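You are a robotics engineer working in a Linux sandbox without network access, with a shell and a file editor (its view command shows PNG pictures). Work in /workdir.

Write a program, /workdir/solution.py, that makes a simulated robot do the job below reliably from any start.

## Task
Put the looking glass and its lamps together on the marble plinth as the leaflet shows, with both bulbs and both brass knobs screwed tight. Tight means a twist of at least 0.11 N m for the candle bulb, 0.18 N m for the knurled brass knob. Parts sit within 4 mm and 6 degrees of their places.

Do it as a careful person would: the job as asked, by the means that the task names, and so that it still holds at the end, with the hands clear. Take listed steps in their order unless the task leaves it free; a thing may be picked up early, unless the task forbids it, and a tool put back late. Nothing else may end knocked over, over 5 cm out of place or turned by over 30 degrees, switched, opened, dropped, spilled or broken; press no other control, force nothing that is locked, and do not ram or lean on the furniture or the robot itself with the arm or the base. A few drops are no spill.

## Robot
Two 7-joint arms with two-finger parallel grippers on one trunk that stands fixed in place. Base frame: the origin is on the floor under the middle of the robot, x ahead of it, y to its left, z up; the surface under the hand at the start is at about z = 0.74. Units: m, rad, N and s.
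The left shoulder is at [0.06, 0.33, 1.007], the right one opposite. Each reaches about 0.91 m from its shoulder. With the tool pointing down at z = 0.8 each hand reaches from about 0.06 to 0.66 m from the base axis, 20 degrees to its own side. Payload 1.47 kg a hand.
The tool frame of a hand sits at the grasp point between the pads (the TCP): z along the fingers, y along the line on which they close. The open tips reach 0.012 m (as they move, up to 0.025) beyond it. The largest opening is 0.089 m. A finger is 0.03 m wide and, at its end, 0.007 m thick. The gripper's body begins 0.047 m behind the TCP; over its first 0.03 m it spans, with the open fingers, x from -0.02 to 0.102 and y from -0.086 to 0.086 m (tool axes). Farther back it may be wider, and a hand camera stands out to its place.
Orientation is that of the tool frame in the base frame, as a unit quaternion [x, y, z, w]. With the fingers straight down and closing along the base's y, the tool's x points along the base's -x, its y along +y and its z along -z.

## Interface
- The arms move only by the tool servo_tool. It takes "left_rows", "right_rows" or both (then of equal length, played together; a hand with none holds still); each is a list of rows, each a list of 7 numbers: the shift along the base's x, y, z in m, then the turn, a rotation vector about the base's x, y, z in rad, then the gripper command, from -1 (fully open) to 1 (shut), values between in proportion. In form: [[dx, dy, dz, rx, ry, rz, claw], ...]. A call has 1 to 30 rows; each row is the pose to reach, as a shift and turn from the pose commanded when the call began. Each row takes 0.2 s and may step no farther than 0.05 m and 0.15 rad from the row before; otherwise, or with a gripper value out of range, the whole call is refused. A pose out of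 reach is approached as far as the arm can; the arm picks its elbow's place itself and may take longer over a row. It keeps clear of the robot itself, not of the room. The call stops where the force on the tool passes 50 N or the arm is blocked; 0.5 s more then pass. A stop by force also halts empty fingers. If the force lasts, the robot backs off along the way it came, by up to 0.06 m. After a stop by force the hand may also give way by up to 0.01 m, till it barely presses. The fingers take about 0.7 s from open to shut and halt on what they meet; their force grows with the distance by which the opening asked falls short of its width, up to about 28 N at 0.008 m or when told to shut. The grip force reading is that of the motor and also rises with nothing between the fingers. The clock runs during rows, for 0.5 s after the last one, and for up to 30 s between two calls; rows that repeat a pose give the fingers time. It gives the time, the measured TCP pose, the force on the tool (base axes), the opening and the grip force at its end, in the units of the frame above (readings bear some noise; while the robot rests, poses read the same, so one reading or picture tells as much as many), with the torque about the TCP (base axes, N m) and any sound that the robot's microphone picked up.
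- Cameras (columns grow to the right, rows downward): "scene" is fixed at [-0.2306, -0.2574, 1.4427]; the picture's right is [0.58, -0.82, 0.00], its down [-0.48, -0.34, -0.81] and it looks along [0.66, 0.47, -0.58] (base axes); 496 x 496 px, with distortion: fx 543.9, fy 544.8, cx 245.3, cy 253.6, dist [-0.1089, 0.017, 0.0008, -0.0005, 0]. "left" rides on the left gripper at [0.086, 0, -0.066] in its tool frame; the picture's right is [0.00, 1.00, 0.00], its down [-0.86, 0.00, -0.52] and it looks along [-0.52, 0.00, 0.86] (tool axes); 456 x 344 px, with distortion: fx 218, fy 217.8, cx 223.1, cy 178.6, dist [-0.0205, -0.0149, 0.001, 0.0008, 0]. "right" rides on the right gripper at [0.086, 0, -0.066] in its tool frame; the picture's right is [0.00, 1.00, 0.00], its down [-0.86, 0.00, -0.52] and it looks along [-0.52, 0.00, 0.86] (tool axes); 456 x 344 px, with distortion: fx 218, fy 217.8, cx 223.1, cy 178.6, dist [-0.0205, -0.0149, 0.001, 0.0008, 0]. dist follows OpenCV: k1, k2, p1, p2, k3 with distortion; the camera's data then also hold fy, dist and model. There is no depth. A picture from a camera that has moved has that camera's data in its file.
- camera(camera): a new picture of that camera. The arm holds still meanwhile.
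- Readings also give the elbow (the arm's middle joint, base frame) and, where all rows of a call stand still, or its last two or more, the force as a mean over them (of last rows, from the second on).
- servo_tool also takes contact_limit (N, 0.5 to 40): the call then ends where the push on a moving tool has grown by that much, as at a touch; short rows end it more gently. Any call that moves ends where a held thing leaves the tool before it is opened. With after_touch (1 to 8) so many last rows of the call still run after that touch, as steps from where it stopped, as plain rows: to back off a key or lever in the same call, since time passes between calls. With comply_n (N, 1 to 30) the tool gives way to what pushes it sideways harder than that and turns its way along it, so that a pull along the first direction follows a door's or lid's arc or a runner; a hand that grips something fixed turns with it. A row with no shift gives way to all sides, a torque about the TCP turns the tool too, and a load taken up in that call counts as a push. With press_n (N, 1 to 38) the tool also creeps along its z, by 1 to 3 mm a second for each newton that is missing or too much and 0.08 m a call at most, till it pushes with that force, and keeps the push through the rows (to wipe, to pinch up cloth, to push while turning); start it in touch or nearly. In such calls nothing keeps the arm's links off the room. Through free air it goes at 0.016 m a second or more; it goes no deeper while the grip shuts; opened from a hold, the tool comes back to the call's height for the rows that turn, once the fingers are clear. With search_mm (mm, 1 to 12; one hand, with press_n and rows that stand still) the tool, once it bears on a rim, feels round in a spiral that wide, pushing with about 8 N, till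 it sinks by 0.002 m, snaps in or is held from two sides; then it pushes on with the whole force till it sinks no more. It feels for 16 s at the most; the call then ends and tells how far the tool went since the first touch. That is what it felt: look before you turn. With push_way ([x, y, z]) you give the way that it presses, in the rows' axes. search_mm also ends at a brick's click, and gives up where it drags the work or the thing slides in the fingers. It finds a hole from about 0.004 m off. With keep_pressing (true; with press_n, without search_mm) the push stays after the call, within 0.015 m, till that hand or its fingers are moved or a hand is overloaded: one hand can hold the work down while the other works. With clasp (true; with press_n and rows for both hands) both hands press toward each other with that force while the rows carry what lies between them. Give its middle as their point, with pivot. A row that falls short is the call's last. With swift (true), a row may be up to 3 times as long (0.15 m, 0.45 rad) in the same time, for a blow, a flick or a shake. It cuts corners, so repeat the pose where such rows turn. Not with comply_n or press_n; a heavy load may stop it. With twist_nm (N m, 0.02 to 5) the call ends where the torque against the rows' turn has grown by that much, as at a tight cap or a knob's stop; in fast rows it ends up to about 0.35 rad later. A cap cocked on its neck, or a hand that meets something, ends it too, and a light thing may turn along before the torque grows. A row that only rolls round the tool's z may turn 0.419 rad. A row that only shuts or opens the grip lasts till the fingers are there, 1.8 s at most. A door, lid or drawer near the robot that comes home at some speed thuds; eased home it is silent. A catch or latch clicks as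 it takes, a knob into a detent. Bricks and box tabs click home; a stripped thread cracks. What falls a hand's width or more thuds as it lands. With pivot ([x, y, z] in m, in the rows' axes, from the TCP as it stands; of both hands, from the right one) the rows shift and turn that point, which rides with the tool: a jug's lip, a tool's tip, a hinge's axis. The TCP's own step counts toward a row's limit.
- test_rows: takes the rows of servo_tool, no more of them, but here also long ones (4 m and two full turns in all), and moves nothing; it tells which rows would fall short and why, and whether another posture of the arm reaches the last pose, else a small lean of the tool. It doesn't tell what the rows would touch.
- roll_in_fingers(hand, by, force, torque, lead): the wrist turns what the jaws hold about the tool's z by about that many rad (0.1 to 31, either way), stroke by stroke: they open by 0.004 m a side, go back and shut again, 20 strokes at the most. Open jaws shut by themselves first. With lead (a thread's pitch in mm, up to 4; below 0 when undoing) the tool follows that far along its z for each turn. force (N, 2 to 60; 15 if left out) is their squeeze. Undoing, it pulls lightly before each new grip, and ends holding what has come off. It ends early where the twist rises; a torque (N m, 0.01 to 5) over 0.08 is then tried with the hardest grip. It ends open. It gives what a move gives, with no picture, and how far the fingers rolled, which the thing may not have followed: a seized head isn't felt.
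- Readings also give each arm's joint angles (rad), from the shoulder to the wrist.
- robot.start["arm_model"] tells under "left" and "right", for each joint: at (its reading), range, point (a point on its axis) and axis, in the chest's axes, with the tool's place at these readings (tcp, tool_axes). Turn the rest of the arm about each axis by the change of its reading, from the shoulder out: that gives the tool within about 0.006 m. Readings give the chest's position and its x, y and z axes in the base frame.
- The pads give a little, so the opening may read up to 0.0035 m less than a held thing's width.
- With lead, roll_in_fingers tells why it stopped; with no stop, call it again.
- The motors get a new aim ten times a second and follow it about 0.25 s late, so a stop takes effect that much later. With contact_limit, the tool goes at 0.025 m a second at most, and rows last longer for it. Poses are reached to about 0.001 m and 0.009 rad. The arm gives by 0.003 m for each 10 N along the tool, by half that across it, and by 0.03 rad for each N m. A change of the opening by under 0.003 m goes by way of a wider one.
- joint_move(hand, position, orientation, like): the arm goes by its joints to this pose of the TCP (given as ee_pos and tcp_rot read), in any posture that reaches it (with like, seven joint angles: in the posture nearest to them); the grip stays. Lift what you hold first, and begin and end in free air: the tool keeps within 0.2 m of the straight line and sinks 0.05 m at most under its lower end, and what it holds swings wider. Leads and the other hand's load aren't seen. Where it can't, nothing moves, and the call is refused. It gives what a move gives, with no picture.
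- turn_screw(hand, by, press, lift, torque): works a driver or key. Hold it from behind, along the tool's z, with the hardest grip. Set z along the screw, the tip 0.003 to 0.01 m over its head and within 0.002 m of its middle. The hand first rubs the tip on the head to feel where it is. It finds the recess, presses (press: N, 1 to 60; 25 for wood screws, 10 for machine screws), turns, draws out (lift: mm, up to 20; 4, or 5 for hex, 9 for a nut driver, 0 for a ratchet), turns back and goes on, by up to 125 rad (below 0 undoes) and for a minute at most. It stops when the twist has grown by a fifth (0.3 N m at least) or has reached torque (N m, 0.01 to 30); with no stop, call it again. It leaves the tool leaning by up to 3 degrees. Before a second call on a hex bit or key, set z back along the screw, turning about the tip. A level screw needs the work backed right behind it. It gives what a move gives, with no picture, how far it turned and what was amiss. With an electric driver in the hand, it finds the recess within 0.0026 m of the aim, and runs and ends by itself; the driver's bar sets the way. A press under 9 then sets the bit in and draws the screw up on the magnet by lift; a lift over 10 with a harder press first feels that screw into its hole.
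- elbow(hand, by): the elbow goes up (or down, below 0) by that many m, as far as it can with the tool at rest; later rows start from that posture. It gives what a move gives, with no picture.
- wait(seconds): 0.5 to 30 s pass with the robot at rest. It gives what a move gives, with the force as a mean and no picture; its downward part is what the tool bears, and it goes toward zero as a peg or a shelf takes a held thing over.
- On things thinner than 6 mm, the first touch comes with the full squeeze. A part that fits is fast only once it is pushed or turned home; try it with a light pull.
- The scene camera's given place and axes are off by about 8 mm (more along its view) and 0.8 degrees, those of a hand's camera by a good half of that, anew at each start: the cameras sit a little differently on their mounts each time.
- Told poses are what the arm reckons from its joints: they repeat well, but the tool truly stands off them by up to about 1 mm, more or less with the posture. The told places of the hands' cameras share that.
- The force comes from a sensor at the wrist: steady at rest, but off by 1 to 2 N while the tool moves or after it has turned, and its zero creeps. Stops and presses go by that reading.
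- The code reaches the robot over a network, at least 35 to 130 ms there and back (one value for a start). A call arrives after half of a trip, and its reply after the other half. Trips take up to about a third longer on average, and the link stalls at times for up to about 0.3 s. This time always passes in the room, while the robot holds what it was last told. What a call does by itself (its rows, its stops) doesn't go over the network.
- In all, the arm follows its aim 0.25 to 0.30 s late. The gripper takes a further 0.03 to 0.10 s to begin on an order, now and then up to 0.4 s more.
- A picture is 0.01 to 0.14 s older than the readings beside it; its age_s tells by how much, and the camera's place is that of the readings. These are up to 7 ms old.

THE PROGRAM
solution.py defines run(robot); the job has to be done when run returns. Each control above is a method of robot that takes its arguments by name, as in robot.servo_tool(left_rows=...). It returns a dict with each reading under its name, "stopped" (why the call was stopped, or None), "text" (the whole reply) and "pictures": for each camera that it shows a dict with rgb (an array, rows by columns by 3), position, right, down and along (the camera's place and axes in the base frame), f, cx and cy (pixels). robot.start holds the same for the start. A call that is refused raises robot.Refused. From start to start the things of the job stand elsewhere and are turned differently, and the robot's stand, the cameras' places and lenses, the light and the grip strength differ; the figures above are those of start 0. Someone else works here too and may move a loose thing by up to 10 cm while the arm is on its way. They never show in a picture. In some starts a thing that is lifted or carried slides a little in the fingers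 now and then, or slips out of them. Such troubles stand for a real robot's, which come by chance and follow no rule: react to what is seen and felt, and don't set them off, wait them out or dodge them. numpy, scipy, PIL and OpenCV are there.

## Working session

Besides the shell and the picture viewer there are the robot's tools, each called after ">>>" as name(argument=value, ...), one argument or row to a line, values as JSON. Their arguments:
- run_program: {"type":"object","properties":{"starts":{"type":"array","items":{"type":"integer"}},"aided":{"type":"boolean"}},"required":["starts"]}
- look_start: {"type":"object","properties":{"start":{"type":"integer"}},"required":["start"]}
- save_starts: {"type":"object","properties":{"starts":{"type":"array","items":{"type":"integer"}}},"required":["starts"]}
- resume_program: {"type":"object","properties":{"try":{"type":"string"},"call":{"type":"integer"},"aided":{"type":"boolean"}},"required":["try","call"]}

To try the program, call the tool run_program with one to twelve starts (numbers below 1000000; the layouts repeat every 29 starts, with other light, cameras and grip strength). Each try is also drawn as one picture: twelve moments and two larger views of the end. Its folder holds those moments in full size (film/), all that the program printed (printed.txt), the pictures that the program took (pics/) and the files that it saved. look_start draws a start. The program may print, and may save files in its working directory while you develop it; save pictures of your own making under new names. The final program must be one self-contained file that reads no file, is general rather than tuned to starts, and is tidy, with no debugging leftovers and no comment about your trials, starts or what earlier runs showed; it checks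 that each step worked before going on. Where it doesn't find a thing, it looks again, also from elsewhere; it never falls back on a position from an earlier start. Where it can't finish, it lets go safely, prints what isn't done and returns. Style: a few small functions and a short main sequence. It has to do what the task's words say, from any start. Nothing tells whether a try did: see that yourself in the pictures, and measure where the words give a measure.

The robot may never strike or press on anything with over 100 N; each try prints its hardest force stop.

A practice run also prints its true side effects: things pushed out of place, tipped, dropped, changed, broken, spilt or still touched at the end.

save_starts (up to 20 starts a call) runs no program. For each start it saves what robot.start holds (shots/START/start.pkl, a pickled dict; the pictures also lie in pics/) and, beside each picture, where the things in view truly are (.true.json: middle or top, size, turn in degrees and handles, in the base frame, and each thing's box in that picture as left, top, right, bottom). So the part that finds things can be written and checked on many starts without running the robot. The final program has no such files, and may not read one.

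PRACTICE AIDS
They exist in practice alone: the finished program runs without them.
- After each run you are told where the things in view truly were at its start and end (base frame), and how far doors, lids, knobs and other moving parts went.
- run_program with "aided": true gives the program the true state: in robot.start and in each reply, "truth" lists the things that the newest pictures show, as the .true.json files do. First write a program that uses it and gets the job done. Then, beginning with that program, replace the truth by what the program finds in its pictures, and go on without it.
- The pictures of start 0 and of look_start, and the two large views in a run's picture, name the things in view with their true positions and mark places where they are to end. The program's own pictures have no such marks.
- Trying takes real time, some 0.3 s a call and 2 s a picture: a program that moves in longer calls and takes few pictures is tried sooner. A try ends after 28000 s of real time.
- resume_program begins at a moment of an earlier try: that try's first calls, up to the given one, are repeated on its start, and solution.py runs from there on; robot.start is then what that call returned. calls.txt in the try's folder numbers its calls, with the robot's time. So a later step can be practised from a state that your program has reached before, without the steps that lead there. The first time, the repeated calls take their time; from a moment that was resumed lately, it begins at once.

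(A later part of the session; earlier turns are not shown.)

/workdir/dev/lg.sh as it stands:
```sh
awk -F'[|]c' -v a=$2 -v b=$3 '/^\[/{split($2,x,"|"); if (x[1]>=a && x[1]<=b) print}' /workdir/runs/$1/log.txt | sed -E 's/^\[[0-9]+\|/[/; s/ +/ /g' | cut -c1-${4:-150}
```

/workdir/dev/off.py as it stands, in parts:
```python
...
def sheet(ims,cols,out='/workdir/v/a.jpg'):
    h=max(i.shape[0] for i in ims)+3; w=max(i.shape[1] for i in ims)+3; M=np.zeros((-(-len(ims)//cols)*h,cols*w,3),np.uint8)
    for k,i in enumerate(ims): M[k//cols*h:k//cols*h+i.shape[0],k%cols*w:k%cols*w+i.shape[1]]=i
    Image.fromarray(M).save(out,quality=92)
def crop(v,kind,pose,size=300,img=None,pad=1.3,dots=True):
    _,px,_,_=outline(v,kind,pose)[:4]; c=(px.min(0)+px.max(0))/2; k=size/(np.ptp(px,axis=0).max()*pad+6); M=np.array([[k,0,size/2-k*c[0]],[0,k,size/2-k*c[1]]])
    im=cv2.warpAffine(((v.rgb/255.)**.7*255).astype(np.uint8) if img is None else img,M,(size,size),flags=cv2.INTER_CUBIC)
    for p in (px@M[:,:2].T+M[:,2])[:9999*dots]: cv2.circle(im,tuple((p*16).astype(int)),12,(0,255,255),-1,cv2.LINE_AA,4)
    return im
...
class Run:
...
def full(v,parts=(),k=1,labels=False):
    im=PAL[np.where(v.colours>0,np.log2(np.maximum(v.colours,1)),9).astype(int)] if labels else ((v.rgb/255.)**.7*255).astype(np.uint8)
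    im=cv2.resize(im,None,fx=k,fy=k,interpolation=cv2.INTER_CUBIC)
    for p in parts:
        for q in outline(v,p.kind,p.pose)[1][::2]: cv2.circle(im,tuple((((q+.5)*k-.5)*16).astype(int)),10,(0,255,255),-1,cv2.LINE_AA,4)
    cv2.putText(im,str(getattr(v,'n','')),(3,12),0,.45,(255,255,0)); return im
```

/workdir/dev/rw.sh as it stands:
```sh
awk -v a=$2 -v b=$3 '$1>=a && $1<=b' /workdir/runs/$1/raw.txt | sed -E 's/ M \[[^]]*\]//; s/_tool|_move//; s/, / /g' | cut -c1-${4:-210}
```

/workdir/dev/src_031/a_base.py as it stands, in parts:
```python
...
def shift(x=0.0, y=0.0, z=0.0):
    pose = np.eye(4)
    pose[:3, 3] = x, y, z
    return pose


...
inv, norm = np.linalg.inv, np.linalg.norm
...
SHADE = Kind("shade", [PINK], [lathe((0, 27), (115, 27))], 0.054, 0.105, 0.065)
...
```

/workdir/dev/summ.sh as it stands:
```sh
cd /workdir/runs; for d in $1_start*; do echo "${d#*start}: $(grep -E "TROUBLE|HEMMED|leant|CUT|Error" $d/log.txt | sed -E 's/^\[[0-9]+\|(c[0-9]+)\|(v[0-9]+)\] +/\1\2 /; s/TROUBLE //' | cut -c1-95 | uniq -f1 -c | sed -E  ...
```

>>> run_program(
  starts=[148,141,170,158,154,159,162,146,147,149,153,157],
  aided=true,
)

```text
start 148: the program ran to its end; ended at 2781 s after 1297 calls; force stops 0; side effects: none; picture: runs/031_start148/film.png
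truly, at the start (base frame, m): frosted lamp shade middle [0.514, -0.304, 0.766], turned 172.0 degrees; grooved post middle [0.525, 0.518, 0.758], turned -90.0 degrees; frosted lamp shade middle [0.621, -0.113, 0.805], turned -117.0 degrees; grooved post middle [0.525, 0.448, 0.758], turned -90.0 degrees; two-sided mirror pane middle [0.685, 0.453, 0.823], turned -90.0 degrees; top rail middle [0.461, 0.16, 0.756], turned -35.0 degrees; candle bulb middle [0.695, 0.153, 0.794], turned -107.0 degrees; knurled brass knob middle [0.492, 0.026, 0.762], turned -132.0 degrees; candle bulb middle [0.743, -0.106, 0.758], turned -78.0 degrees; knurled brass knob middle [0.504, -0.111, 0.762], turned 154.0 degrees; green felt board middle [0.555, 0.168, 0.756], turned -90.0 degrees; marble plinth middle [0.615, 0.168, 0.778], turned -90.0 degrees
truly, at the end (base frame, m): frosted lamp shade middle [0.615, 0.302, 0.838], turned 53.0 degrees; grooved post middle [0.614, 0.242, 0.856], turned -93.0 degrees; frosted lamp shade middle [0.615, 0.034, 0.838], turned 150.0 degrees; grooved post middle [0.615, 0.094, 0.856], turned 88.0 degrees; two-sided mirror pane middle [0.614, 0.168, 0.853], turned -89.0 degrees; top rail middle [0.613, 0.168, 0.938], turned 90.0 degrees; candle bulb middle [0.615, 0.034, 0.837], turned 142.0 degrees; knurled brass knob middle [0.615, 0.094, 0.96], turned -100.0 degrees; candle bulb middle [0.614, 0.302, 0.837], turned 73.0 degrees; knurled brass knob middle [0.614, 0.242, 0.96], turned -156.0 degrees; pink t-shirt middle [0.834, -0.356, 0.781], its own corners (two of the hem, then the upper outer ends) [[0.915, -0.359, 0.745], [0.829, -0.379, 0.746], [0.814, -0.274, 0.755], [0.892, -0.415, 0.75]], the middle of its top edge [0.739, -0.302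, 0.745], 16% lying open; small washing tub middle [0.84, -0.352, 0.785], turned 90.0 degrees; marble plinth middle [0.614, 0.168, 0.778], turned -90.0 degrees; looking glass leaflet middle [0.872, 0.214, 0.873], turned -90.0 degrees
truly, parts that move: pedal bin lid turns from 0 (shut) to 94 (open) degrees: -0 at the start, -0 to -0 on the way, -0 at the end

start 141: the program ran to its end; ended at 1907 s after 811 calls; force stops 0; side effects: none; picture: runs/031_start141/film.png
truly, at the start (base frame, m): frosted lamp shade middle [0.383, -0.019, 0.805], turned 159.0 degrees; grooved post middle [0.425, 0.468, 0.758], turned -90.0 degrees; frosted lamp shade middle [0.505, -0.37, 0.766], turned -2.0 degrees; grooved post middle [0.425, 0.398, 0.758], turned -90.0 degrees; two-sided mirror pane middle [0.585, 0.403, 0.823], turned -90.0 degrees; top rail middle [0.367, 0.115, 0.756], turned 180.0 degrees; candle bulb middle [0.313, -0.212, 0.794], turned 85.0 degrees; knurled brass knob middle [0.419, 0.265, 0.762], turned -1.0 degrees; candle bulb middle [0.428, -0.113, 0.794], turned -74.0 degrees; knurled brass knob middle [0.656, 0.082, 0.754], turned -148.0 degrees; marble plinth middle [0.515, 0.118, 0.778], turned -90.0 degrees; green felt board middle [0.455, 0.118, 0.756], turned -90.0 degrees; looking glass leaflet middle [0.771, 0.02, 0.873], turned -85.0 degrees; pink t-shirt middle [0.734, -0.406, 0.781], its own corners (two of the hem, then the upper outer ends) [[0.815, -0.409, 0.745], [0.729, -0.429, 0.746], [0.714, -0.324, 0.755], [0.792, -0.465, 0.75]], the middle of its top edge [0.639, -0.352, 0.745], 16% lying open
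truly, at the end (base frame, m): frosted lamp shade middle [0.515, -0.016, 0.838], turned -66.0 degrees; grooved post middle [0.515, 0.192, 0.856], turned -93.0 degrees; frosted lamp shade middle [0.514, 0.252, 0.838], turned 115.0 degrees; grooved post middle [0.515, 0.043, 0.856], turned 89.0 degrees; two-sided mirror pane middle [0.515, 0.119, 0.853], turned 90.0 degrees; top rail middle [0.514, 0.116, 0.938], turned -90.0 degrees; candle bulb middle [0.515, 0.252, 0.837], turned -41.0 degrees; knurled brass knob middle [0.515, 0.192, 0.96], turned -86.0 degrees; candle bulb middle [0.515, -0.016, 0.836], turned 121.0 degrees; knurled brass knob middle [0.515, 0.043, 0.96], turned -175.0 degrees; pink t-shirt middle [0.734, -0.406, 0.781], its own corners (two of the hem, then the upper outer ends) [[0.815, -0.409, 0.745], [0.729, -0.429, 0.746], [0.714, -0.324, 0.755], [0.792, -0.465, 0.75]], the middle of its top edge [0.639, -0.352, 0.745], 16% lying open; small washing tub middle [0.74, -0.402, 0.785], turned 90.0 degrees
truly, parts that move: pedal bin lid turns from 0 (shut) to 94 (open) degrees: -0 at the start, -0 to -0 on the way, -0 at the end

start 170: the program ran to its end; ended at 1842 s after 769 calls; force stops 0; side effects: none; picture: runs/031_start170/film.png
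truly, at the start (base frame, m): frosted lamp shade middle [0.383, -0.019, 0.805], turned 159.0 degrees; grooved post middle [0.425, 0.468, 0.758], turned -90.0 degrees; frosted lamp shade middle [0.505, -0.37, 0.766], turned -2.0 degrees; grooved post middle [0.425, 0.398, 0.758], turned -90.0 degrees; two-sided mirror pane middle [0.585, 0.403, 0.823], turned -90.0 degrees; top rail middle [0.367, 0.115, 0.756], turned 180.0 degrees; candle bulb middle [0.313, -0.212, 0.794], turned 85.0 degrees; knurled brass knob middle [0.419, 0.265, 0.762], turned -1.0 degrees; candle bulb middle [0.428, -0.113, 0.794], turned -74.0 degrees; knurled brass knob middle [0.656, 0.082, 0.754], turned -148.0 degrees; marble plinth middle [0.515, 0.118, 0.778], turned -90.0 degrees; green felt board middle [0.455, 0.118, 0.756], turned -90.0 degrees; looking glass leaflet middle [0.771, 0.02, 0.873], turned -85.0 degrees
truly, at the end (base frame, m): frosted lamp shade middle [0.515, -0.016, 0.838], turned -66.0 degrees; grooved post middle [0.515, 0.192, 0.856], turned -93.0 degrees; frosted lamp shade middle [0.515, 0.252, 0.838], turned 116.0 degrees; grooved post middle [0.515, 0.045, 0.856], turned 88.0 degrees; two-sided mirror pane middle [0.515, 0.118, 0.853], turned 90.0 degrees; top rail middle [0.514, 0.119, 0.938], turned -89.0 degrees; candle bulb middle [0.515, 0.252, 0.837], turned 73.0 degrees; knurled brass knob middle [0.515, 0.192, 0.96], turned 93.0 degrees; candle bulb middle [0.515, -0.016, 0.836], turned 121.0 degrees; knurled brass knob middle [0.515, 0.045, 0.96], turned 19.0 degrees; pink t-shirt middle [0.734, -0.406, 0.781], its own corners (two of the hem, then the upper outer ends) [[0.815, -0.409, 0.745], [0.729, -0.429, 0.746], [0.714, -0.324, 0.755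], [0.792, -0.465, 0.75]], the middle of its top edge [0.639, -0.352, 0.745], 16% lying open; small washing tub middle [0.74, -0.402, 0.785], turned 90.0 degrees
truly, parts that move: pedal bin lid turns from 0 (shut) to 94 (open) degrees: -0 at the start, -0 to -0 on the way, -0 at the end

start 158: the program ran to its end; ended at 1813 s after 743 calls; force stops 0; side effects: none; picture: runs/031_start158/film.png
truly, at the start (base frame, m): frosted lamp shade middle [0.595, -0.313, 0.797], turned 80.0 degrees; grooved post middle [0.525, 0.518, 0.758], turned -90.0 degrees; frosted lamp shade middle [0.601, -0.162, 0.805], turned 111.0 degrees; grooved post middle [0.525, 0.448, 0.758], turned -90.0 degrees; two-sided mirror pane middle [0.685, 0.453, 0.823], turned -90.0 degrees; top rail middle [0.508, 0.226, 0.756], turned 100.0 degrees; candle bulb middle [0.729, -0.174, 0.786], turned 118.0 degrees; knurled brass knob middle [0.373, 0.315, 0.754], turned 74.0 degrees; candle bulb middle [0.417, -0.125, 0.794], turned 178.0 degrees; knurled brass knob middle [0.534, -0.129, 0.762], turned -87.0 degrees; green felt board middle [0.555, 0.168, 0.756], turned -90.0 degrees; marble plinth middle [0.615, 0.168, 0.778], turned -90.0 degrees
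truly, at the end (base frame, m): frosted lamp shade middle [0.616, 0.303, 0.838], turned -115.0 degrees; grooved post middle [0.615, 0.242, 0.856], turned -93.0 degrees; frosted lamp shade middle [0.615, 0.033, 0.838], turned -54.0 degrees; grooved post middle [0.615, 0.095, 0.856], turned 88.0 degrees; two-sided mirror pane middle [0.614, 0.168, 0.853], turned 90.0 degrees; top rail middle [0.614, 0.169, 0.938], turned -89.0 degrees; candle bulb middle [0.615, 0.034, 0.837], turned -43.0 degrees; knurled brass knob middle [0.615, 0.242, 0.96], turned 142.0 degrees; candle bulb middle [0.615, 0.302, 0.836], turned -2.0 degrees; knurled brass knob middle [0.615, 0.095, 0.96], turned -153.0 degrees; pink t-shirt middle [0.834, -0.356, 0.781], its own corners (two of the hem, then the upper outer ends) [[0.915, -0.359, 0.745], [0.829, -0.379, 0.746], [0.814, -0.274, 0.755], [0.892, -0.415, 0.75]], the middle of its top edge [0.739, -0.302, 0.745], 16% lying open; small washing tub middle [0.84, -0.352, 0.785], turned 90.0 degrees; marble plinth middle [0.615, 0.168, 0.778], turned -90.0 degrees
truly, parts that move: pedal bin lid turns from 0 (shut) to 94 (open) degrees: -0 at the start, -0 to -0 on the way, -0 at the end

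start 154: the program ran to its end; ended at 1871 s after 811 calls; force stops 0; side effects: none; picture: runs/031_start154/film.png
truly, at the start (base frame, m): frosted lamp shade middle [0.434, -0.26, 0.766], turned 171.0 degrees; grooved post middle [0.375, 0.568, 0.758], turned -90.0 degrees; frosted lamp shade middle [0.25, 0.105, 0.805], turned -156.0 degrees; grooved post middle [0.375, 0.498, 0.758], turned -90.0 degrees; two-sided mirror pane middle [0.535, 0.503, 0.823], turned -90.0 degrees; top rail middle [0.276, 0.285, 0.756], turned -99.0 degrees; candle bulb middle [0.386, -0.086, 0.794], turned 28.0 degrees; knurled brass knob middle [0.371, 0.172, 0.762], turned 76.0 degrees; candle bulb middle [0.535, -0.189, 0.786], turned -136.0 degrees; knurled brass knob middle [0.555, 0.028, 0.762], turned 130.0 degrees; marble plinth middle [0.465, 0.218, 0.778], turned -90.0 degrees; green felt board middle [0.405, 0.218, 0.756], turned -90.0 degrees; looking glass leaflet middle [0.695, 0.159, 0.873], turned -91.0 degrees; pink t-shirt middle [0.684, -0.306, 0.781], its own corners (two of the hem, then the upper outer ends) [[0.765, -0.31, 0.745], [0.679, -0.329, 0.746], [0.663, -0.224, 0.755], [0.742, -0.365, 0.75]], the middle of its top edge [0.589, -0.253, 0.745], 16% lying open; small washing tub middle [0.69, -0.302, 0.785], turned 90.0 degrees
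truly, at the end (base frame, m): frosted lamp shade middle [0.466, 0.352, 0.838], turned -94.0 degrees; grooved post middle [0.465, 0.292, 0.856], turned -93.0 degrees; frosted lamp shade middle [0.466, 0.084, 0.838], turned -97.0 degrees; grooved post middle [0.465, 0.144, 0.856], turned 88.0 degrees; two-sided mirror pane middle [0.465, 0.217, 0.853], turned -90.0 degrees; top rail middle [0.465, 0.219, 0.938], turned 91.0 degrees; candle bulb middle [0.465, 0.084, 0.836], turned -46.0 degrees; knurled brass knob middle [0.465, 0.144, 0.96], turned 100.0 degrees; candle bulb middle [0.465, 0.352, 0.836], turned 150.0 degrees; knurled brass knob middle [0.465, 0.291, 0.96], turned 105.0 degrees; pink t-shirt middle [0.684, -0.306, 0.781], its own corners (two of the hem, then the upper outer ends) [[0.765, -0.31, 0.745], [0.679, -0.329, 0.746], [0.663, -0.224, 0.755], [0.742, -0.365, 0.75]], the middle of its top edge [0.589, -0.253, 0.745], 16% lying open; small washing tub middle [0.69, -0.302, 0.785], turned 90.0 degrees; looking glass leaflet middle [0.695, 0.159, 0.873], turned -91.0 degrees; marble plinth middle [0.465, 0.218, 0.778], turned -90.0 degrees
truly, parts that move: pedal bin lid turns from 0 (shut) to 94 (open) degrees: -0 at the start, -0 to -0 on the way, -0 at the end

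start 159: the program ran to its end; ended at 1717 s after 701 calls; force stops 0; side effects: none; picture: runs/031_start159/film.png
truly, at the start (base frame, m): frosted lamp shade middle [0.475, -0.275, 0.797], turned 176.0 degrees; grooved post middle [0.475, 0.518, 0.758], turned -90.0 degrees; frosted lamp shade middle [0.368, -0.093, 0.805], turned 174.0 degrees; grooved post middle [0.475, 0.448, 0.758], turned -90.0 degrees; two-sided mirror pane middle [0.635, 0.453, 0.823], turned -90.0 degrees; top rail middle [0.43, 0.294, 0.756], turned -109.0 degrees; candle bulb middle [0.467, 0.011, 0.794], turned 85.0 degrees; knurled brass knob middle [0.359, -0.269, 0.754], turned -34.0 degrees; candle bulb middle [0.337, -0.012, 0.786], turned -84.0 degrees; knurled brass knob middle [0.392, -0.004, 0.762], turned -112.0 degrees; marble plinth middle [0.565, 0.168, 0.778], turned -90.0 degrees; green felt board middle [0.505, 0.168, 0.756], turned -90.0 degrees
truly, at the end (base frame, m): frosted lamp shade middle [0.566, 0.302, 0.838], turned -124.0 degrees; grooved post middle [0.565, 0.242, 0.856], turned -93.0 degrees; frosted lamp shade middle [0.565, 0.034, 0.838], turned 129.0 degrees; grooved post middle [0.565, 0.094, 0.856], turned 88.0 degrees; two-sided mirror pane middle [0.565, 0.169, 0.853], turned 90.0 degrees; top rail middle [0.564, 0.168, 0.938], turned 91.0 degrees; candle bulb middle [0.565, 0.034, 0.837], turned -78.0 degrees; knurled brass knob middle [0.565, 0.242, 0.96], turned -100.0 degrees; candle bulb middle [0.565, 0.302, 0.837], turned -171.0 degrees; knurled brass knob middle [0.565, 0.094, 0.96], turned -175.0 degrees; pink t-shirt middle [0.784, -0.356, 0.781], its own corners (two of the hem, then the upper outer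 ends) [[0.865, -0.359, 0.745], [0.779, -0.379, 0.746], [0.764, -0.274, 0.755], [0.842, -0.415, 0.75]], the middle of its top edge [0.689, -0.302, 0.745], 16% lying open; small washing tub middle [0.79, -0.352, 0.785], turned 90.0 degrees; marble plinth middle [0.565, 0.168, 0.778], turned -90.0 degrees
truly, parts that move: pedal bin lid turns from 0 (shut) to 94 (open) degrees: -0 at the start, -0 to -0 on the way, -0 at the end

start 162: the program ran to its end; ended at 1645 s after 691 calls; force stops 0; side effects: none; picture: runs/031_start162/film.png
truly, at the start (base frame, m): frosted lamp shade middle [0.456, 0.263, 0.805], turned 35.0 degrees; grooved post middle [0.475, 0.568, 0.758], turned -90.0 degrees; frosted lamp shade middle [0.641, -0.153, 0.805], turned -16.0 degrees; grooved post middle [0.475, 0.498, 0.758], turned -90.0 degrees; two-sided mirror pane middle [0.635, 0.503, 0.823], turned -90.0 degrees; top rail middle [0.416, 0.07, 0.756], turned -37.0 degrees; candle bulb middle [0.674, -0.04, 0.786], turned 40.0 degrees; knurled brass knob middle [0.367, 0.356, 0.762], turned 52.0 degrees; candle bulb middle [0.522, -0.202, 0.786], turned 113.0 degrees; knurled brass knob middle [0.35, -0.12, 0.762], turned -62.0 degrees; green felt board middle [0.505, 0.218, 0.756], turned -90.0 degrees; marble plinth middle [0.565, 0.218, 0.778], turned -90.0 degrees; looking glass leaflet middle [0.803, 0.255, 0.873], turned -96.0 degrees
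truly, at the end (base frame, m): frosted lamp shade middle [0.564, 0.084, 0.838], turned -115.0 degrees; grooved post middle [0.565, 0.292, 0.856], turned -93.0 degrees; frosted lamp shade middle [0.566, 0.352, 0.838], turned 89.0 degrees; grooved post middle [0.565, 0.145, 0.856], turned 88.0 degrees; two-sided mirror pane middle [0.565, 0.218, 0.853], turned 90.0 degrees; top rail middle [0.564, 0.218, 0.938], turned -90.0 degrees; candle bulb middle [0.565, 0.084, 0.837], turned 103.0 degrees; knurled brass knob middle [0.565, 0.145, 0.96], turned -117.0 degrees; candle bulb middle [0.565, 0.352, 0.837], turned -155.0 degrees; knurled brass knob middle [0.565, 0.292, 0.96], turned -20.0 degrees; pink t-shirt middle [0.784, -0.306, 0.781], its own corners (two of the hem, then the upper outer ends) [[0.865, -0.309, 0.745], [0.779, -0.329, 0.746], [0.763, -0.224, 0.755], [0.842, -0.365, 0.75]], the middle of its top edge [0.689, -0.252, 0.745], 16% lying open; looking glass leaflet middle [0.803, 0.255, 0.873], turned -96.0 degrees; small washing tub middle [0.79, -0.302, 0.785], turned 90.0 degrees; marble plinth middle [0.565, 0.218, 0.778], turned -90.0 degrees; green felt board middle [0.505, 0.218, 0.756], turned -90.0 degrees
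truly, parts that move: pedal bin lid turns from 0 (shut) to 94 (open) degrees: -0 at the start, -0 to -0 on the way, -0 at the end

start 146: the program ran to its end; ended at 1973 s after 838 calls; force stops 0; side effects: none; picture: runs/031_start146/film.png
truly, at the start (base frame, m): frosted lamp shade middle [0.3, -0.028, 0.805], turned -118.0 degrees; grooved post middle [0.425, 0.468, 0.758], turned -90.0 degrees; frosted lamp shade middle [0.547, -0.119, 0.805], turned 111.0 degrees; grooved post middle [0.425, 0.398, 0.758], turned -90.0 degrees; two-sided mirror pane middle [0.585, 0.403, 0.823], turned -90.0 degrees; top rail middle [0.374, 0.136, 0.756], turned -139.0 degrees; candle bulb middle [0.411, -0.068, 0.794], turned -88.0 degrees; knurled brass knob middle [0.481, -0.241, 0.762], turned -143.0 degrees; candle bulb middle [0.607, -0.237, 0.794], turned 45.0 degrees; knurled brass knob middle [0.405, -0.344, 0.752], turned -73.0 degrees; marble plinth middle [0.515, 0.118, 0.778], turned -90.0 degrees; green felt board middle [0.455, 0.118, 0.756], turned -90.0 degrees; pink t-shirt middle [0.734, -0.406, 0.781], its own corners (two of the hem, then the upper outer ends) [[0.815, -0.409, 0.745], [0.729, -0.429, 0.746], [0.714, -0.324, 0.755], [0.792, -0.465, 0.75]], the middle of its top edge [0.639, -0.352, 0.745], 16% lying open; small washing tub middle [0.74, -0.402, 0.785], turned 90.0 degrees; looking glass leaflet middle [0.766, 0.057, 0.873], turned -94.0 degrees
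truly, at the end (base frame, m): frosted lamp shade middle [0.515, 0.252, 0.838], turned -43.0 degrees; grooved post middle [0.514, 0.192, 0.856], turned -93.0 degrees; frosted lamp shade middle [0.514, -0.016, 0.838], turned -158.0 degrees; grooved post middle [0.515, 0.045, 0.856], turned 89.0 degrees; two-sided mirror pane middle [0.515, 0.119, 0.853], turned 90.0 degrees; top rail middle [0.513, 0.119, 0.938], turned -90.0 degrees; candle bulb middle [0.515, -0.016, 0.836], turned 93.0 degrees; knurled brass knob middle [0.515, 0.045, 0.96], turned 124.0 degrees; candle bulb middle [0.514, 0.252, 0.837], turned -27.0 degrees; knurled brass knob middle [0.514, 0.192, 0.96], turned -104.0 degrees; pink t-shirt middle [0.734, -0.406, 0.781], its own corners (two of the hem, then the upper outer ends) [[0.815, -0.409, 0.745], [0.729, -0.429, 0.746], [0.714, -0.324, 0.755], [0.792, -0.465, 0.75]], the middle of its top edge [0.639, -0.352, 0.745], 16% lying open; small washing tub middle [0.74, -0.402, 0.785], turned 90.0 degrees
truly, parts that move: pedal bin lid turns from 0 (shut) to 94 (open) degrees: -0 at the start, -0 to -0 on the way, -0 at the end

start 147: the program ran to its end; ended at 1859 s after 773 calls; force stops 0; side effects: none; picture: runs/031_start147/film.png
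truly, at the start (base frame, m): frosted lamp shade middle [0.596, -0.119, 0.805], turned 92.0 degrees; grooved post middle [0.425, 0.468, 0.758], turned -90.0 degrees; frosted lamp shade middle [0.466, -0.231, 0.805], turned 48.0 degrees; grooved post middle [0.425, 0.398, 0.758], turned -90.0 degrees; two-sided mirror pane middle [0.585, 0.403, 0.823], turned -90.0 degrees; top rail middle [0.319, 0.164, 0.756], turned 84.0 degrees; candle bulb middle [0.622, -0.22, 0.786], turned -73.0 degrees; knurled brass knob middle [0.478, -0.09, 0.762], turned -22.0 degrees; candle bulb middle [0.298, -0.209, 0.794], turned -125.0 degrees; knurled brass knob middle [0.394, 0.116, 0.762], turned 72.0 degrees; green felt board middle [0.455, 0.118, 0.756], turned -90.0 degrees; marble plinth middle [0.515, 0.118, 0.778], turned -90.0 degrees
truly, at the end (base frame, m): frosted lamp shade middle [0.515, -0.016, 0.838], turned -58.0 degrees; grooved post middle [0.515, 0.193, 0.856], turned -93.0 degrees; frosted lamp shade middle [0.515, 0.253, 0.838], turned -147.0 degrees; grooved post middle [0.515, 0.045, 0.856], turned 88.0 degrees; two-sided mirror pane middle [0.514, 0.119, 0.853], turned 90.0 degrees; top rail middle [0.514, 0.118, 0.938], turned -89.0 degrees; candle bulb middle [0.515, -0.015, 0.836], turned 168.0 degrees; knurled brass knob middle [0.515, 0.192, 0.96], turned 149.0 degrees; candle bulb middle [0.515, 0.253, 0.837], turned 58.0 degrees; knurled brass knob middle [0.515, 0.045, 0.96], turned -38.0 degrees; pink t-shirt middle [0.734, -0.406, 0.781], its own corners (two of the hem, then the upper outer ends) [[0.815, -0.409, 0.745], [0.729, -0.429, 0.746], [0.714, -0.324, 0.755], [0.792, -0.465, 0.75]], the middle of its top edge [0.639, -0.352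, 0.745], 16% lying open; small washing tub middle [0.74, -0.402, 0.785], turned 90.0 degrees; looking glass leaflet middle [0.779, 0.179, 0.873], turned -99.0 degrees
truly, parts that move: pedal bin lid turns from 0 (shut) to 94 (open) degrees: -0 at the start, -0 to -0 on the way, -0 at the end

start 149: the program ran to its end; ended at 1709 s after 664 calls; force stops 0; side effects: none; picture: runs/031_start149/film.png
truly, at the start (base frame, m): frosted lamp shade middle [0.297, -0.116, 0.805], turned -145.0 degrees; grooved post middle [0.425, 0.468, 0.758], turned -90.0 degrees; frosted lamp shade middle [0.425, -0.051, 0.805], turned -173.0 degrees; grooved post middle [0.425, 0.398, 0.758], turned -90.0 degrees; two-sided mirror pane middle [0.585, 0.403, 0.823], turned -90.0 degrees; top rail middle [0.351, 0.132, 0.756], turned -140.0 degrees; candle bulb middle [0.402, -0.189, 0.794], turned -127.0 degrees; knurled brass knob middle [0.368, 0.262, 0.762], turned -167.0 degrees; candle bulb middle [0.462, -0.154, 0.794], turned 70.0 degrees; knurled brass knob middle [0.419, -0.259, 0.762], turned -144.0 degrees; marble plinth middle [0.515, 0.118, 0.778], turned -90.0 degrees; green felt board middle [0.455, 0.118, 0.756], turned -90.0 degrees; looking glass leaflet middle [0.778, 0.147, 0.873], turned -81.0 degrees; pink t-shirt middle [0.734, -0.406, 0.781], its own corners (two of the hem, then the upper outer ends) [[0.815, -0.409, 0.745], [0.729, -0.429, 0.746], [0.714, -0.324, 0.755], [0.792, -0.465, 0.75]], the middle of its top edge [0.639, -0.352, 0.745], 16% lying open
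truly, at the end (base frame, m): frosted lamp shade middle [0.515, 0.252, 0.838], turned 125.0 degrees; grooved post middle [0.515, 0.193, 0.856], turned -93.0 degrees; frosted lamp shade middle [0.515, -0.016, 0.838], turned -68.0 degrees; two-sided mirror pane middle [0.515, 0.119, 0.853], turned 90.0 degrees; top rail middle [0.515, 0.118, 0.938], turned -89.0 degrees; candle bulb middle [0.514, 0.253, 0.836], turned -142.0 degrees; knurled brass knob middle [0.515, 0.044, 0.96], turned 84.0 degrees; candle bulb middle [0.515, -0.015, 0.837], turned 87.0 degrees; knurled brass knob middle [0.515, 0.193, 0.96], turned -78.0 degrees; pink t-shirt middle [0.734, -0.406, 0.781], its own corners (two of the hem, then the upper outer ends) [[0.815, -0.409, 0.745], [0.729, -0.429, 0.746], [0.714, -0.324, 0.755], [0.792, -0.465, 0.75]], the middle of its top edge [0.639, -0.352, 0.745], 16% lying open; small washing tub middle [0.74, -0.402, 0.785], turned 90.0 degrees; looking glass leaflet middle [0.778, 0.147, 0.873], turned -81.0 degrees
truly, parts that move: pedal bin lid turns from 0 (shut) to 94 (open) degrees: -0 at the start, -0 to -0 on the way, -0 at the end

start 153: the program ran to its end; ended at 1753 s after 701 calls; force stops 0; side effects: none; picture: runs/031_start153/film.png
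truly, at the start (base frame, m): frosted lamp shade middle [0.433, -0.184, 0.805], turned -13.0 degrees; grooved post middle [0.425, 0.468, 0.758], turned -90.0 degrees; frosted lamp shade middle [0.58, -0.173, 0.805], turned 135.0 degrees; grooved post middle [0.425, 0.398, 0.758], turned -90.0 degrees; two-sided mirror pane middle [0.585, 0.403, 0.823], turned -90.0 degrees; top rail middle [0.414, 0.21, 0.756], turned -92.0 degrees; candle bulb middle [0.403, -0.279, 0.786], turned 70.0 degrees; knurled brass knob middle [0.398, 0.0, 0.762], turned -152.0 degrees; candle bulb middle [0.309, -0.164, 0.794], turned -141.0 degrees; knurled brass knob middle [0.352, 0.059, 0.762], turned 170.0 degrees; green felt board middle [0.455, 0.118, 0.756], turned -90.0 degrees; marble plinth middle [0.515, 0.118, 0.778], turned -90.0 degrees
truly, at the end (base frame, m): frosted lamp shade middle [0.515, 0.253, 0.838], turned 62.0 degrees; grooved post middle [0.515, 0.192, 0.856], turned -92.0 degrees; frosted lamp shade middle [0.516, -0.016, 0.838], turned -75.0 degrees; grooved post middle [0.515, 0.045, 0.856], turned 88.0 degrees; two-sided mirror pane middle [0.515, 0.118, 0.853], turned 90.0 degrees; top rail middle [0.515, 0.118, 0.938], turned 91.0 degrees; candle bulb middle [0.515, 0.252, 0.837], turned 132.0 degrees; knurled brass knob middle [0.516, 0.045, 0.96], turned 98.0 degrees; candle bulb middle [0.515, -0.016, 0.837], turned 42.0 degrees; knurled brass knob middle [0.515, 0.191, 0.96], turned -117.0 degrees; pink t-shirt middle [0.734, -0.406, 0.781], its own corners (two of the hem, then the upper outer ends) [[0.815, -0.409, 0.745], [0.729, -0.429, 0.746], [0.714, -0.324, 0.755], [0.792, -0.465, 0.75]], the middle of its top edge [0.639, -0.352, 0.745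], 16% lying open; small washing tub middle [0.74, -0.402, 0.785], turned 90.0 degrees; looking glass leaflet middle [0.773, 0.219, 0.873], turned -84.0 degrees
truly, parts that move: pedal bin lid turns from 0 (shut) to 94 (open) degrees: -0 at the start, -0 to -0 on the way, -0 at the end

start 157: the program ran to its end; ended at 1731 s after 704 calls; force stops 0; side effects: none; picture: runs/031_start157/film.png
truly, at the start (base frame, m): frosted lamp shade middle [0.601, -0.109, 0.805], turned -176.0 degrees; grooved post middle [0.425, 0.468, 0.758], turned -90.0 degrees; frosted lamp shade middle [0.516, -0.195, 0.805], turned -72.0 degrees; grooved post middle [0.425, 0.398, 0.758], turned -90.0 degrees; two-sided mirror pane middle [0.585, 0.403, 0.823], turned -90.0 degrees; top rail middle [0.34, 0.152, 0.756], turned -8.0 degrees; candle bulb middle [0.371, -0.249, 0.794], turned -142.0 degrees; knurled brass knob middle [0.321, -0.005, 0.762], turned -43.0 degrees; candle bulb middle [0.445, -0.119, 0.794], turned 35.0 degrees; knurled brass knob middle [0.431, -0.328, 0.754], turned 62.0 degrees; marble plinth middle [0.515, 0.118, 0.778], turned -90.0 degrees; green felt board middle [0.455, 0.118, 0.756], turned -90.0 degrees; looking glass leaflet middle [0.766, 0.072, 0.873], turned -87.0 degrees
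truly, at the end (base frame, m): frosted lamp shade middle [0.515, -0.016, 0.838], turned -86.0 degrees; grooved post middle [0.516, 0.192, 0.856], turned -92.0 degrees; frosted lamp shade middle [0.516, 0.253, 0.838], turned -58.0 degrees; grooved post middle [0.516, 0.045, 0.856], turned 89.0 degrees; two-sided mirror pane middle [0.516, 0.118, 0.853], turned 90.0 degrees; top rail middle [0.515, 0.118, 0.938], turned -90.0 degrees; candle bulb middle [0.515, 0.252, 0.836], turned 174.0 degrees; knurled brass knob middle [0.517, 0.045, 0.96], turned 57.0 degrees; candle bulb middle [0.515, -0.016, 0.836], turned -145.0 degrees; knurled brass knob middle [0.516, 0.192, 0.96], turned 149.0 degrees; pink t-shirt middle [0.734, -0.406, 0.781], its own corners (two of the hem, then the upper outer ends) [[0.815, -0.409, 0.745], [0.729, -0.429, 0.746], [0.714, -0.324, 0.755], [0.792, -0.465, 0.75]], the middle of its top edge [0.639, -0.352, 0.745], 16% lying open; small washing tub middle [0.74, -0.402, 0.785], turned 90.0 degrees
truly, parts that move: pedal bin lid turns from 0 (shut) to 94 (open) degrees: -0 at the start, -0 to -0 on the way, -0 at the end
```

```bash
cd /workdir; sh dev/summ.sh 031 14; grep -h "stopped: " runs/031*/log.txt | grep roll | sed -E 's/.*stopped: //' | sort | uniq -c; cat > dev/fmax.py <<'E'
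import re,glob,sys,numpy as np
for f in sorted(glob.glob(f'/workdir/runs/{sys.argv[1]}_start*/raw.txt')):
    o=[]
    for l in open(f):
        F=np.linalg.norm(eval(re.search(r' F (\[.*?\])',l)[1]))
        if F>(5 if 'joint_move' in l else 12): o.append(f'{l.split()[0]}{l.split()[1][0]}:{F:.0f}')
    print(f.split('start')[1][:-8],*o[:12],end=' | ')
E
python dev/fmax.py 031
```

```text
141: 1 c648v122 the knob slipped out of the fingers;1 c649v122 stopped in row 1 (right hand): the held thing left the tool; the commanded pose is now; 1
146: 1 c387v78 the post does not go into its place;1 c640v122 the knob slipped out of the fingers; 1
147:  1
148: 2 c720v132 the post slipped out of the fingers;1 c1011v183 the knob slipped out of the fingers;1 c1124v205 the knob is not where it was seen;1 c1216v224 plan left pick [ 0.509 -0.113] yaw -15 tilt 0 c 1.7 -> [0.44  0.14  0.748] lean 0  HE; 1
149:  1
153:  1
154: 1 c210v50 the knob slipped out of the fingers; 1
157:  1
158:  1
159:  1
162:  1
170:  1
      1 it turns too hard, or the strokes slip, at about 0.28 N m']
      1 it turns too hard, or the strokes slip, at about 0.29 N m']
      4 it turns too hard, or the strokes slip, at about 0.30 N m']
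      1 it turns too hard, or the strokes slip, at about 0.31 N m']
      1 it turns too hard, or the strokes slip, at about 0.32 N m']
      4 it turns too hard, or the strokes slip, at about 0.33 N m']
      5 it turns too hard, or the strokes slip, at about 0.34 N m']
      1 it turns too hard, or the strokes slip, at about 0.35 N m']
     30 the twist at the wrist rose to the torque asked for']
141 5j:6 7j:6 10j:5 13j:6 16j:6 19j:6 22j:6 25j:6 33j:5 39j:5 40j:6 43j:6 | 146 | 147 | 148 | 149 | 153 | 154 | 157 | 158 | 159 | 162 | 170 | 
```

```bash
cd /workdir && sh dev/rw.sh 031_start141 1 7 170; sh dev/rw.sh 031_start141 805 811 110; sh dev/rw.sh 031_start141 646 651 260; sh dev/lg.sh 031_start141 648 690 | cut -c1-160 | head; grep -v '^\[' runs/031_start141/log.txt | head -5; head -c 600 runs/031_start141/printed.txt
```

```text
1 servo left 2.4 [0.6205 0.1657 1.0704] F [-0.9 -1.6 -1.1] w 0.0888 0.1 q [0.522 0.408 -0.332 1.23 0.131 1.52 -2.04] el [0.2091 0.264 1.2562] 
2 joint left 3.5 [0.6198 0.1658 1.0704] F [-0.9 -2.1 -1.8] w 0.0888 0.0 q [0.295 0.398 -0.014 1.222 0.005 1.524 -1.969] el [0.215 0.284 1.2571] 
3 servo right 5.9 [0.6201 -0.2123 1.0704] F [-0.6 1.4 -2.0] w 0.0888 0.1 q [0.942 0.571 -1.112 1.265 0.503 1.6 -2.424] el [0.2029 -0.2142 1.2408] 
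4 joint right 8.0 [0.6197 -0.2127 1.0701] F [-0.7 1.3 -1.9] w 0.0888 0.1 q [0.227 0.346 -0.026 1.299 0.009 1.497 -2.135] el [0.205 -0.298 1.265] 
5 joint right 10.9 [0.6201 -0.4803 1.0696] F [-1.7 3.3 -5.3] w 0.0888 0.0 q [-0.257 0.38 -0.009 1.25 0.005 1.511 -0.267] el [0.2121 -0.3701 1.2601] 
6 joint left 13.8 [0.4338 0.0172 1.1537] F [-1.1 -2.8 -3.5] w 0.0888 0.0 q [-0.361 -0.253 0.866 1.738 0.325 1.337 -0.716] el [0.037 0.278 1.2989] 
7 joint left 15.7 [0.42 0.1007 1.0597] F [-1.9 -3.5 -3.9] w 0.0888 0.0 q [-0.478 -0.623 0.88 2.178 0.412 1.155 0.241] el [-0.049 0.228 1.2638] 
807 servo left 1901.8 [0.5149 0.1185 1.0069] F [0.2 0.1 0.0] w 0.0419 0.1 q [0.421 0.082 0.014 1.827 0.0 1.23 
810 servo left 1904.0 [0.5151 0.1185 1.0493] F [0.4 0.3 -0.3] w 0.0419 0.0 q [0.419 0.075 0.017 1.716 0.0 1.35
811 joint left 1906.5 [0.6205 0.4787 1.0698] F [-0.5 -1.1 -1.2] w 0.0419 0.2 q [-0.255 0.379 -0.005 1.253 0.0 
646 servo right 1332.2 [0.3411 -0.0022 0.7794] F [-0.1 0.1 -0.1] w 0.0445 0.0 q [0.998 0.494 -0.003 1.946 -0.293 1.169 -0.393] el [0.1598 -0.174 1.24] 
647 servo right 1333.4 [0.341 -0.0021 0.7794] F [-0.4 0.0 0.2] w 0.0256 22.6 q [0.998 0.494 -0.003 1.946 -0.293 1.171 -0.393] el [0.1598 -0.174 1.24] 
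648 servo right 1334.6 [0.3808 -0.0021 0.812] F [0.0 -0.2 -0.5] w 0.0 16.7 q [0.955 0.496 -0.019 1.836 -0.302 1.262 -0.473] el [0.168 -0.1791 1.24] 
649 servo right 1335.4 [0.3811 -0.0016 0.813] F [0.3 0.0 0.2] w 0.0 17.0 q [0.951 0.494 -0.016 1.834 -0.305 1.262 -0.469] el [0.1682 -0.1799 1.2401] stopped in row 1 (right hand): the held thing left the tool; the commanded pose is now the measured one
650 servo right 1338.0 [0.3809 -0.0021 1.0492] F [0.3 0.1 -0.2] w 0.0 16.2 q [0.946 0.291 0.019 1.442 -0.3 1.841 -0.62] el [0.1382 -0.2199 1.2731] 
651 joint right 1340.2 [0.6209 -0.4799 1.0698] F [0.3 1.2 -2.3] w 0.0 16.7 q [-0.253 0.379 -0.009 1.253 0.0 1.506 -0.264] el [0.212 -0.37 1.2601] 
[c648|v122] TROUBLE the knob slipped out of the fingers
[c649|v122] servo_tool right ['stopped in row 1 (right hand): the held thing left the tool; the commanded pose is now the measured one']
[c649|v122] TROUBLE stopped in row 1 (right hand): the held thing left the tool; the commanded pose is now the measured one
[c661|v125] found 0.66 knob@[ 0.379 -0.0074 0.7598] lean 70.8 ERR [-1. -0.4 -0.2] true tilt 70
[c675|v129] found 0.62 knob@[ 0.3794 -0.0073 0.76 ] lean 69.5 ERR [-0.6 -0.3 -0. ] true tilt 70
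[c675|v129] plan left pick [ 0.369 -0.009] yaw -173 tilt 30 c 0.2 -> [0.37 0.46 0.748] lean 0 
[c686|v131] approach knob@[ 0.3797 -0.0072 0.76 ] lean 67.1 ERR [-0.3 -0.2 0. ] true tilt 70 like [0.68, 0.77]
Trying again: the knob slipped out of the fingers.
The looking glass is put together.
```

View /workdir/runs/031_start141/film.png

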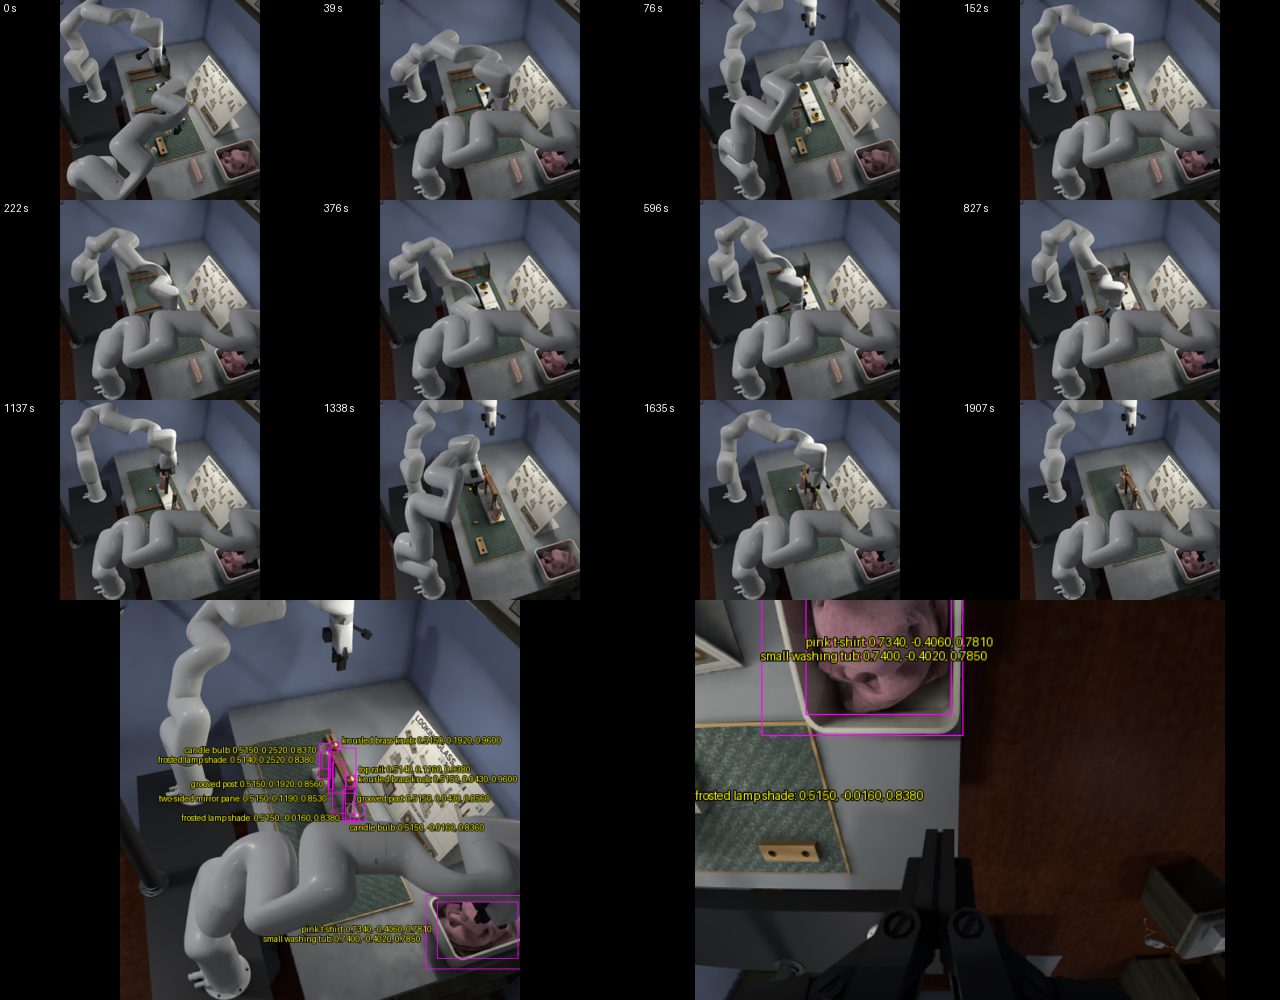

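```bash
cd /workdir/dev && python - <<'E'
from off import *
R=Run(31,170)
import re
L=[l for l in open(R.dir+'/log.txt') if 'approach' in l or 'confirm' in l]
V=lambda key:[int(re.search(r'\|v(\d+)',l)[1]) for l in L if re.search(key,l)]
s=V('approach +shade'); r=V('approach +rail'); print(s,r)
ims=[full(R[n]) if 0 else cv2.imdecode(R.L[n]['pic']['png'],1) for n in (s[0]-3,s[0]-5,s[1]-3,s[1]-5,r[0]-3,r[0]-5)]
ims=[cv2.resize(i,None,fx=1.1,fy=1.1) for i in ims]
sheet(ims,3)
for st in (170,141,148,154,158,159):
    Q=Run(31,st); print(st,[(t['name'][-5:],t['tilt']) for t in Q.L[-1]['truth'] if t['name'][-4:] in('hade','rail','pane')])
E
```

```text
[50, 58, 64] [114]
170 [('shade', 0), ('shade', 180), (' pane', 0), (' rail', 0)]
141 [('shade', 0), ('shade', 180), (' pane', 0), (' rail', 0)]
148 [('shade', 0), ('shade', 0), (' pane', 0), (' rail', 0)]
154 [('shade', 180), ('shade', 0), (' pane', 0), (' rail', 0)]
158 [('shade', 0), ('shade', 0), (' pane', 0), (' rail', 0)]
159 [('shade', 0), ('shade', 0), (' pane', 0), (' rail', 0)]
```

View /workdir/v/a.jpg

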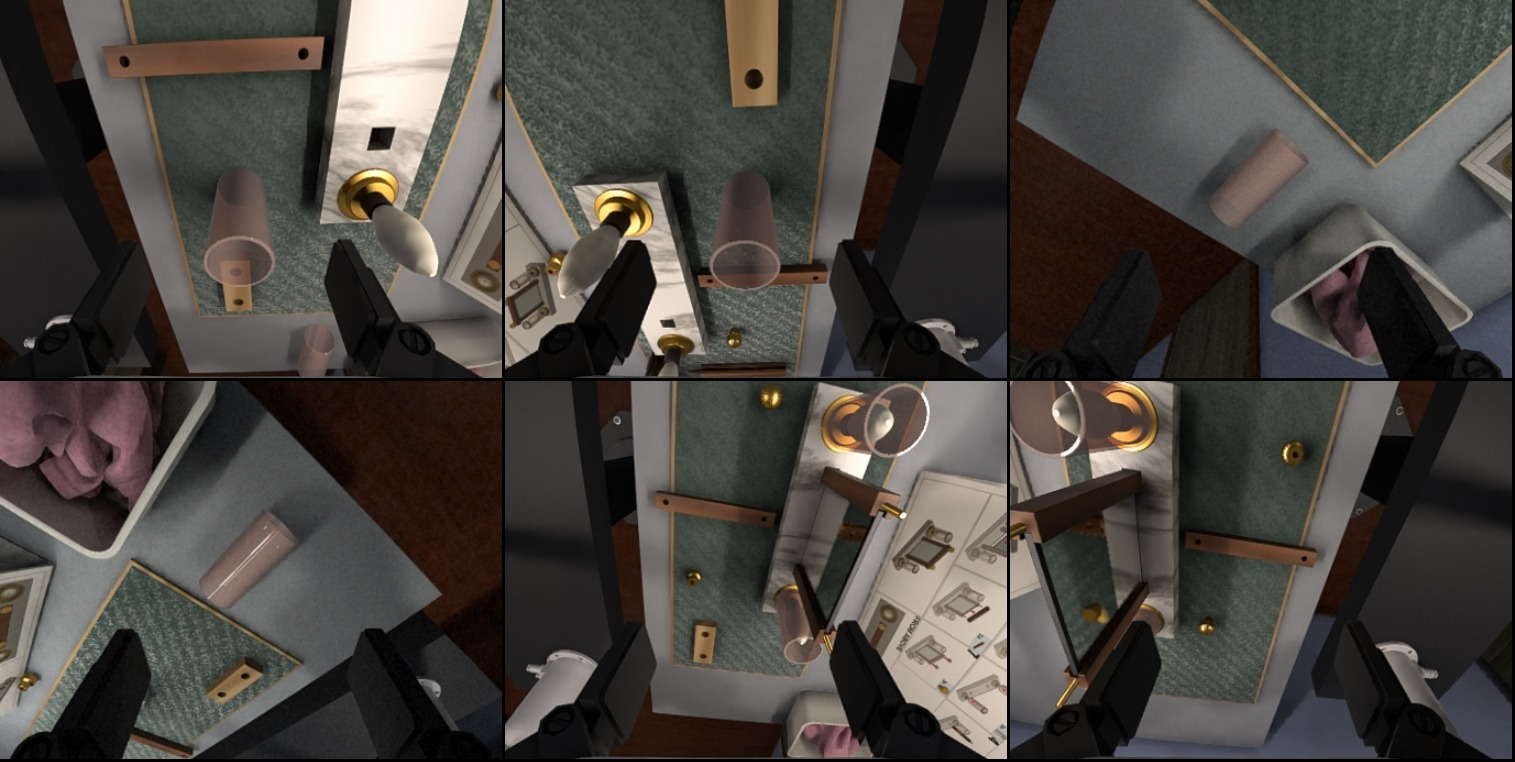

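```bash
cd /workdir/dev && python - <<'E'
from off import *
ims=[]
for st in (170,154):
    R=Run(31,st)
    for n,d in enumerate(R.L):
        T=[t for t in d['truth'] if t['name'].endswith('shade') and t['tilt']==90]
        if T and n>45 and norm(d['T'][:2,3]-T[0]['centre'][:2])<.09:
            t=T[0]; P=shift(*t['centre'])@shift(z=-.057)
            ims.append(crop(R[n],SHADE,P,size=250,pad=1.7,dots=False))
    print(len(ims),t)
sheet(ims[:12],6)
E
ls /workdir/v | head -30
```

```text
6 {'name': 'frosted lamp shade', 'centre': [0.505, -0.37, 0.766], 'size': [0.054, 0.054, 0.115], 'yaw': -2.0, 'tilt': 90, 'foot_top_z': [0.729, 0.804]}
12 {'name': 'frosted lamp shade', 'centre': [0.434, -0.26, 0.766], 'size': [0.054, 0.054, 0.115], 'yaw': 171.0, 'tilt': 90, 'foot_top_z': [0.735, 0.798]}
a.jpg
a.png
b.jpg
cal0.pkl
cal1.pkl
cal10.pkl
cal11.pkl
cal2.pkl
cal3.pkl
cal4.pkl
cal5.pkl
cal6.pkl
cal7.pkl
cal8.pkl
cal9.pkl
m0.jpg
m0.png
m1.jpg
m1.png
m3.png
m6.png
```

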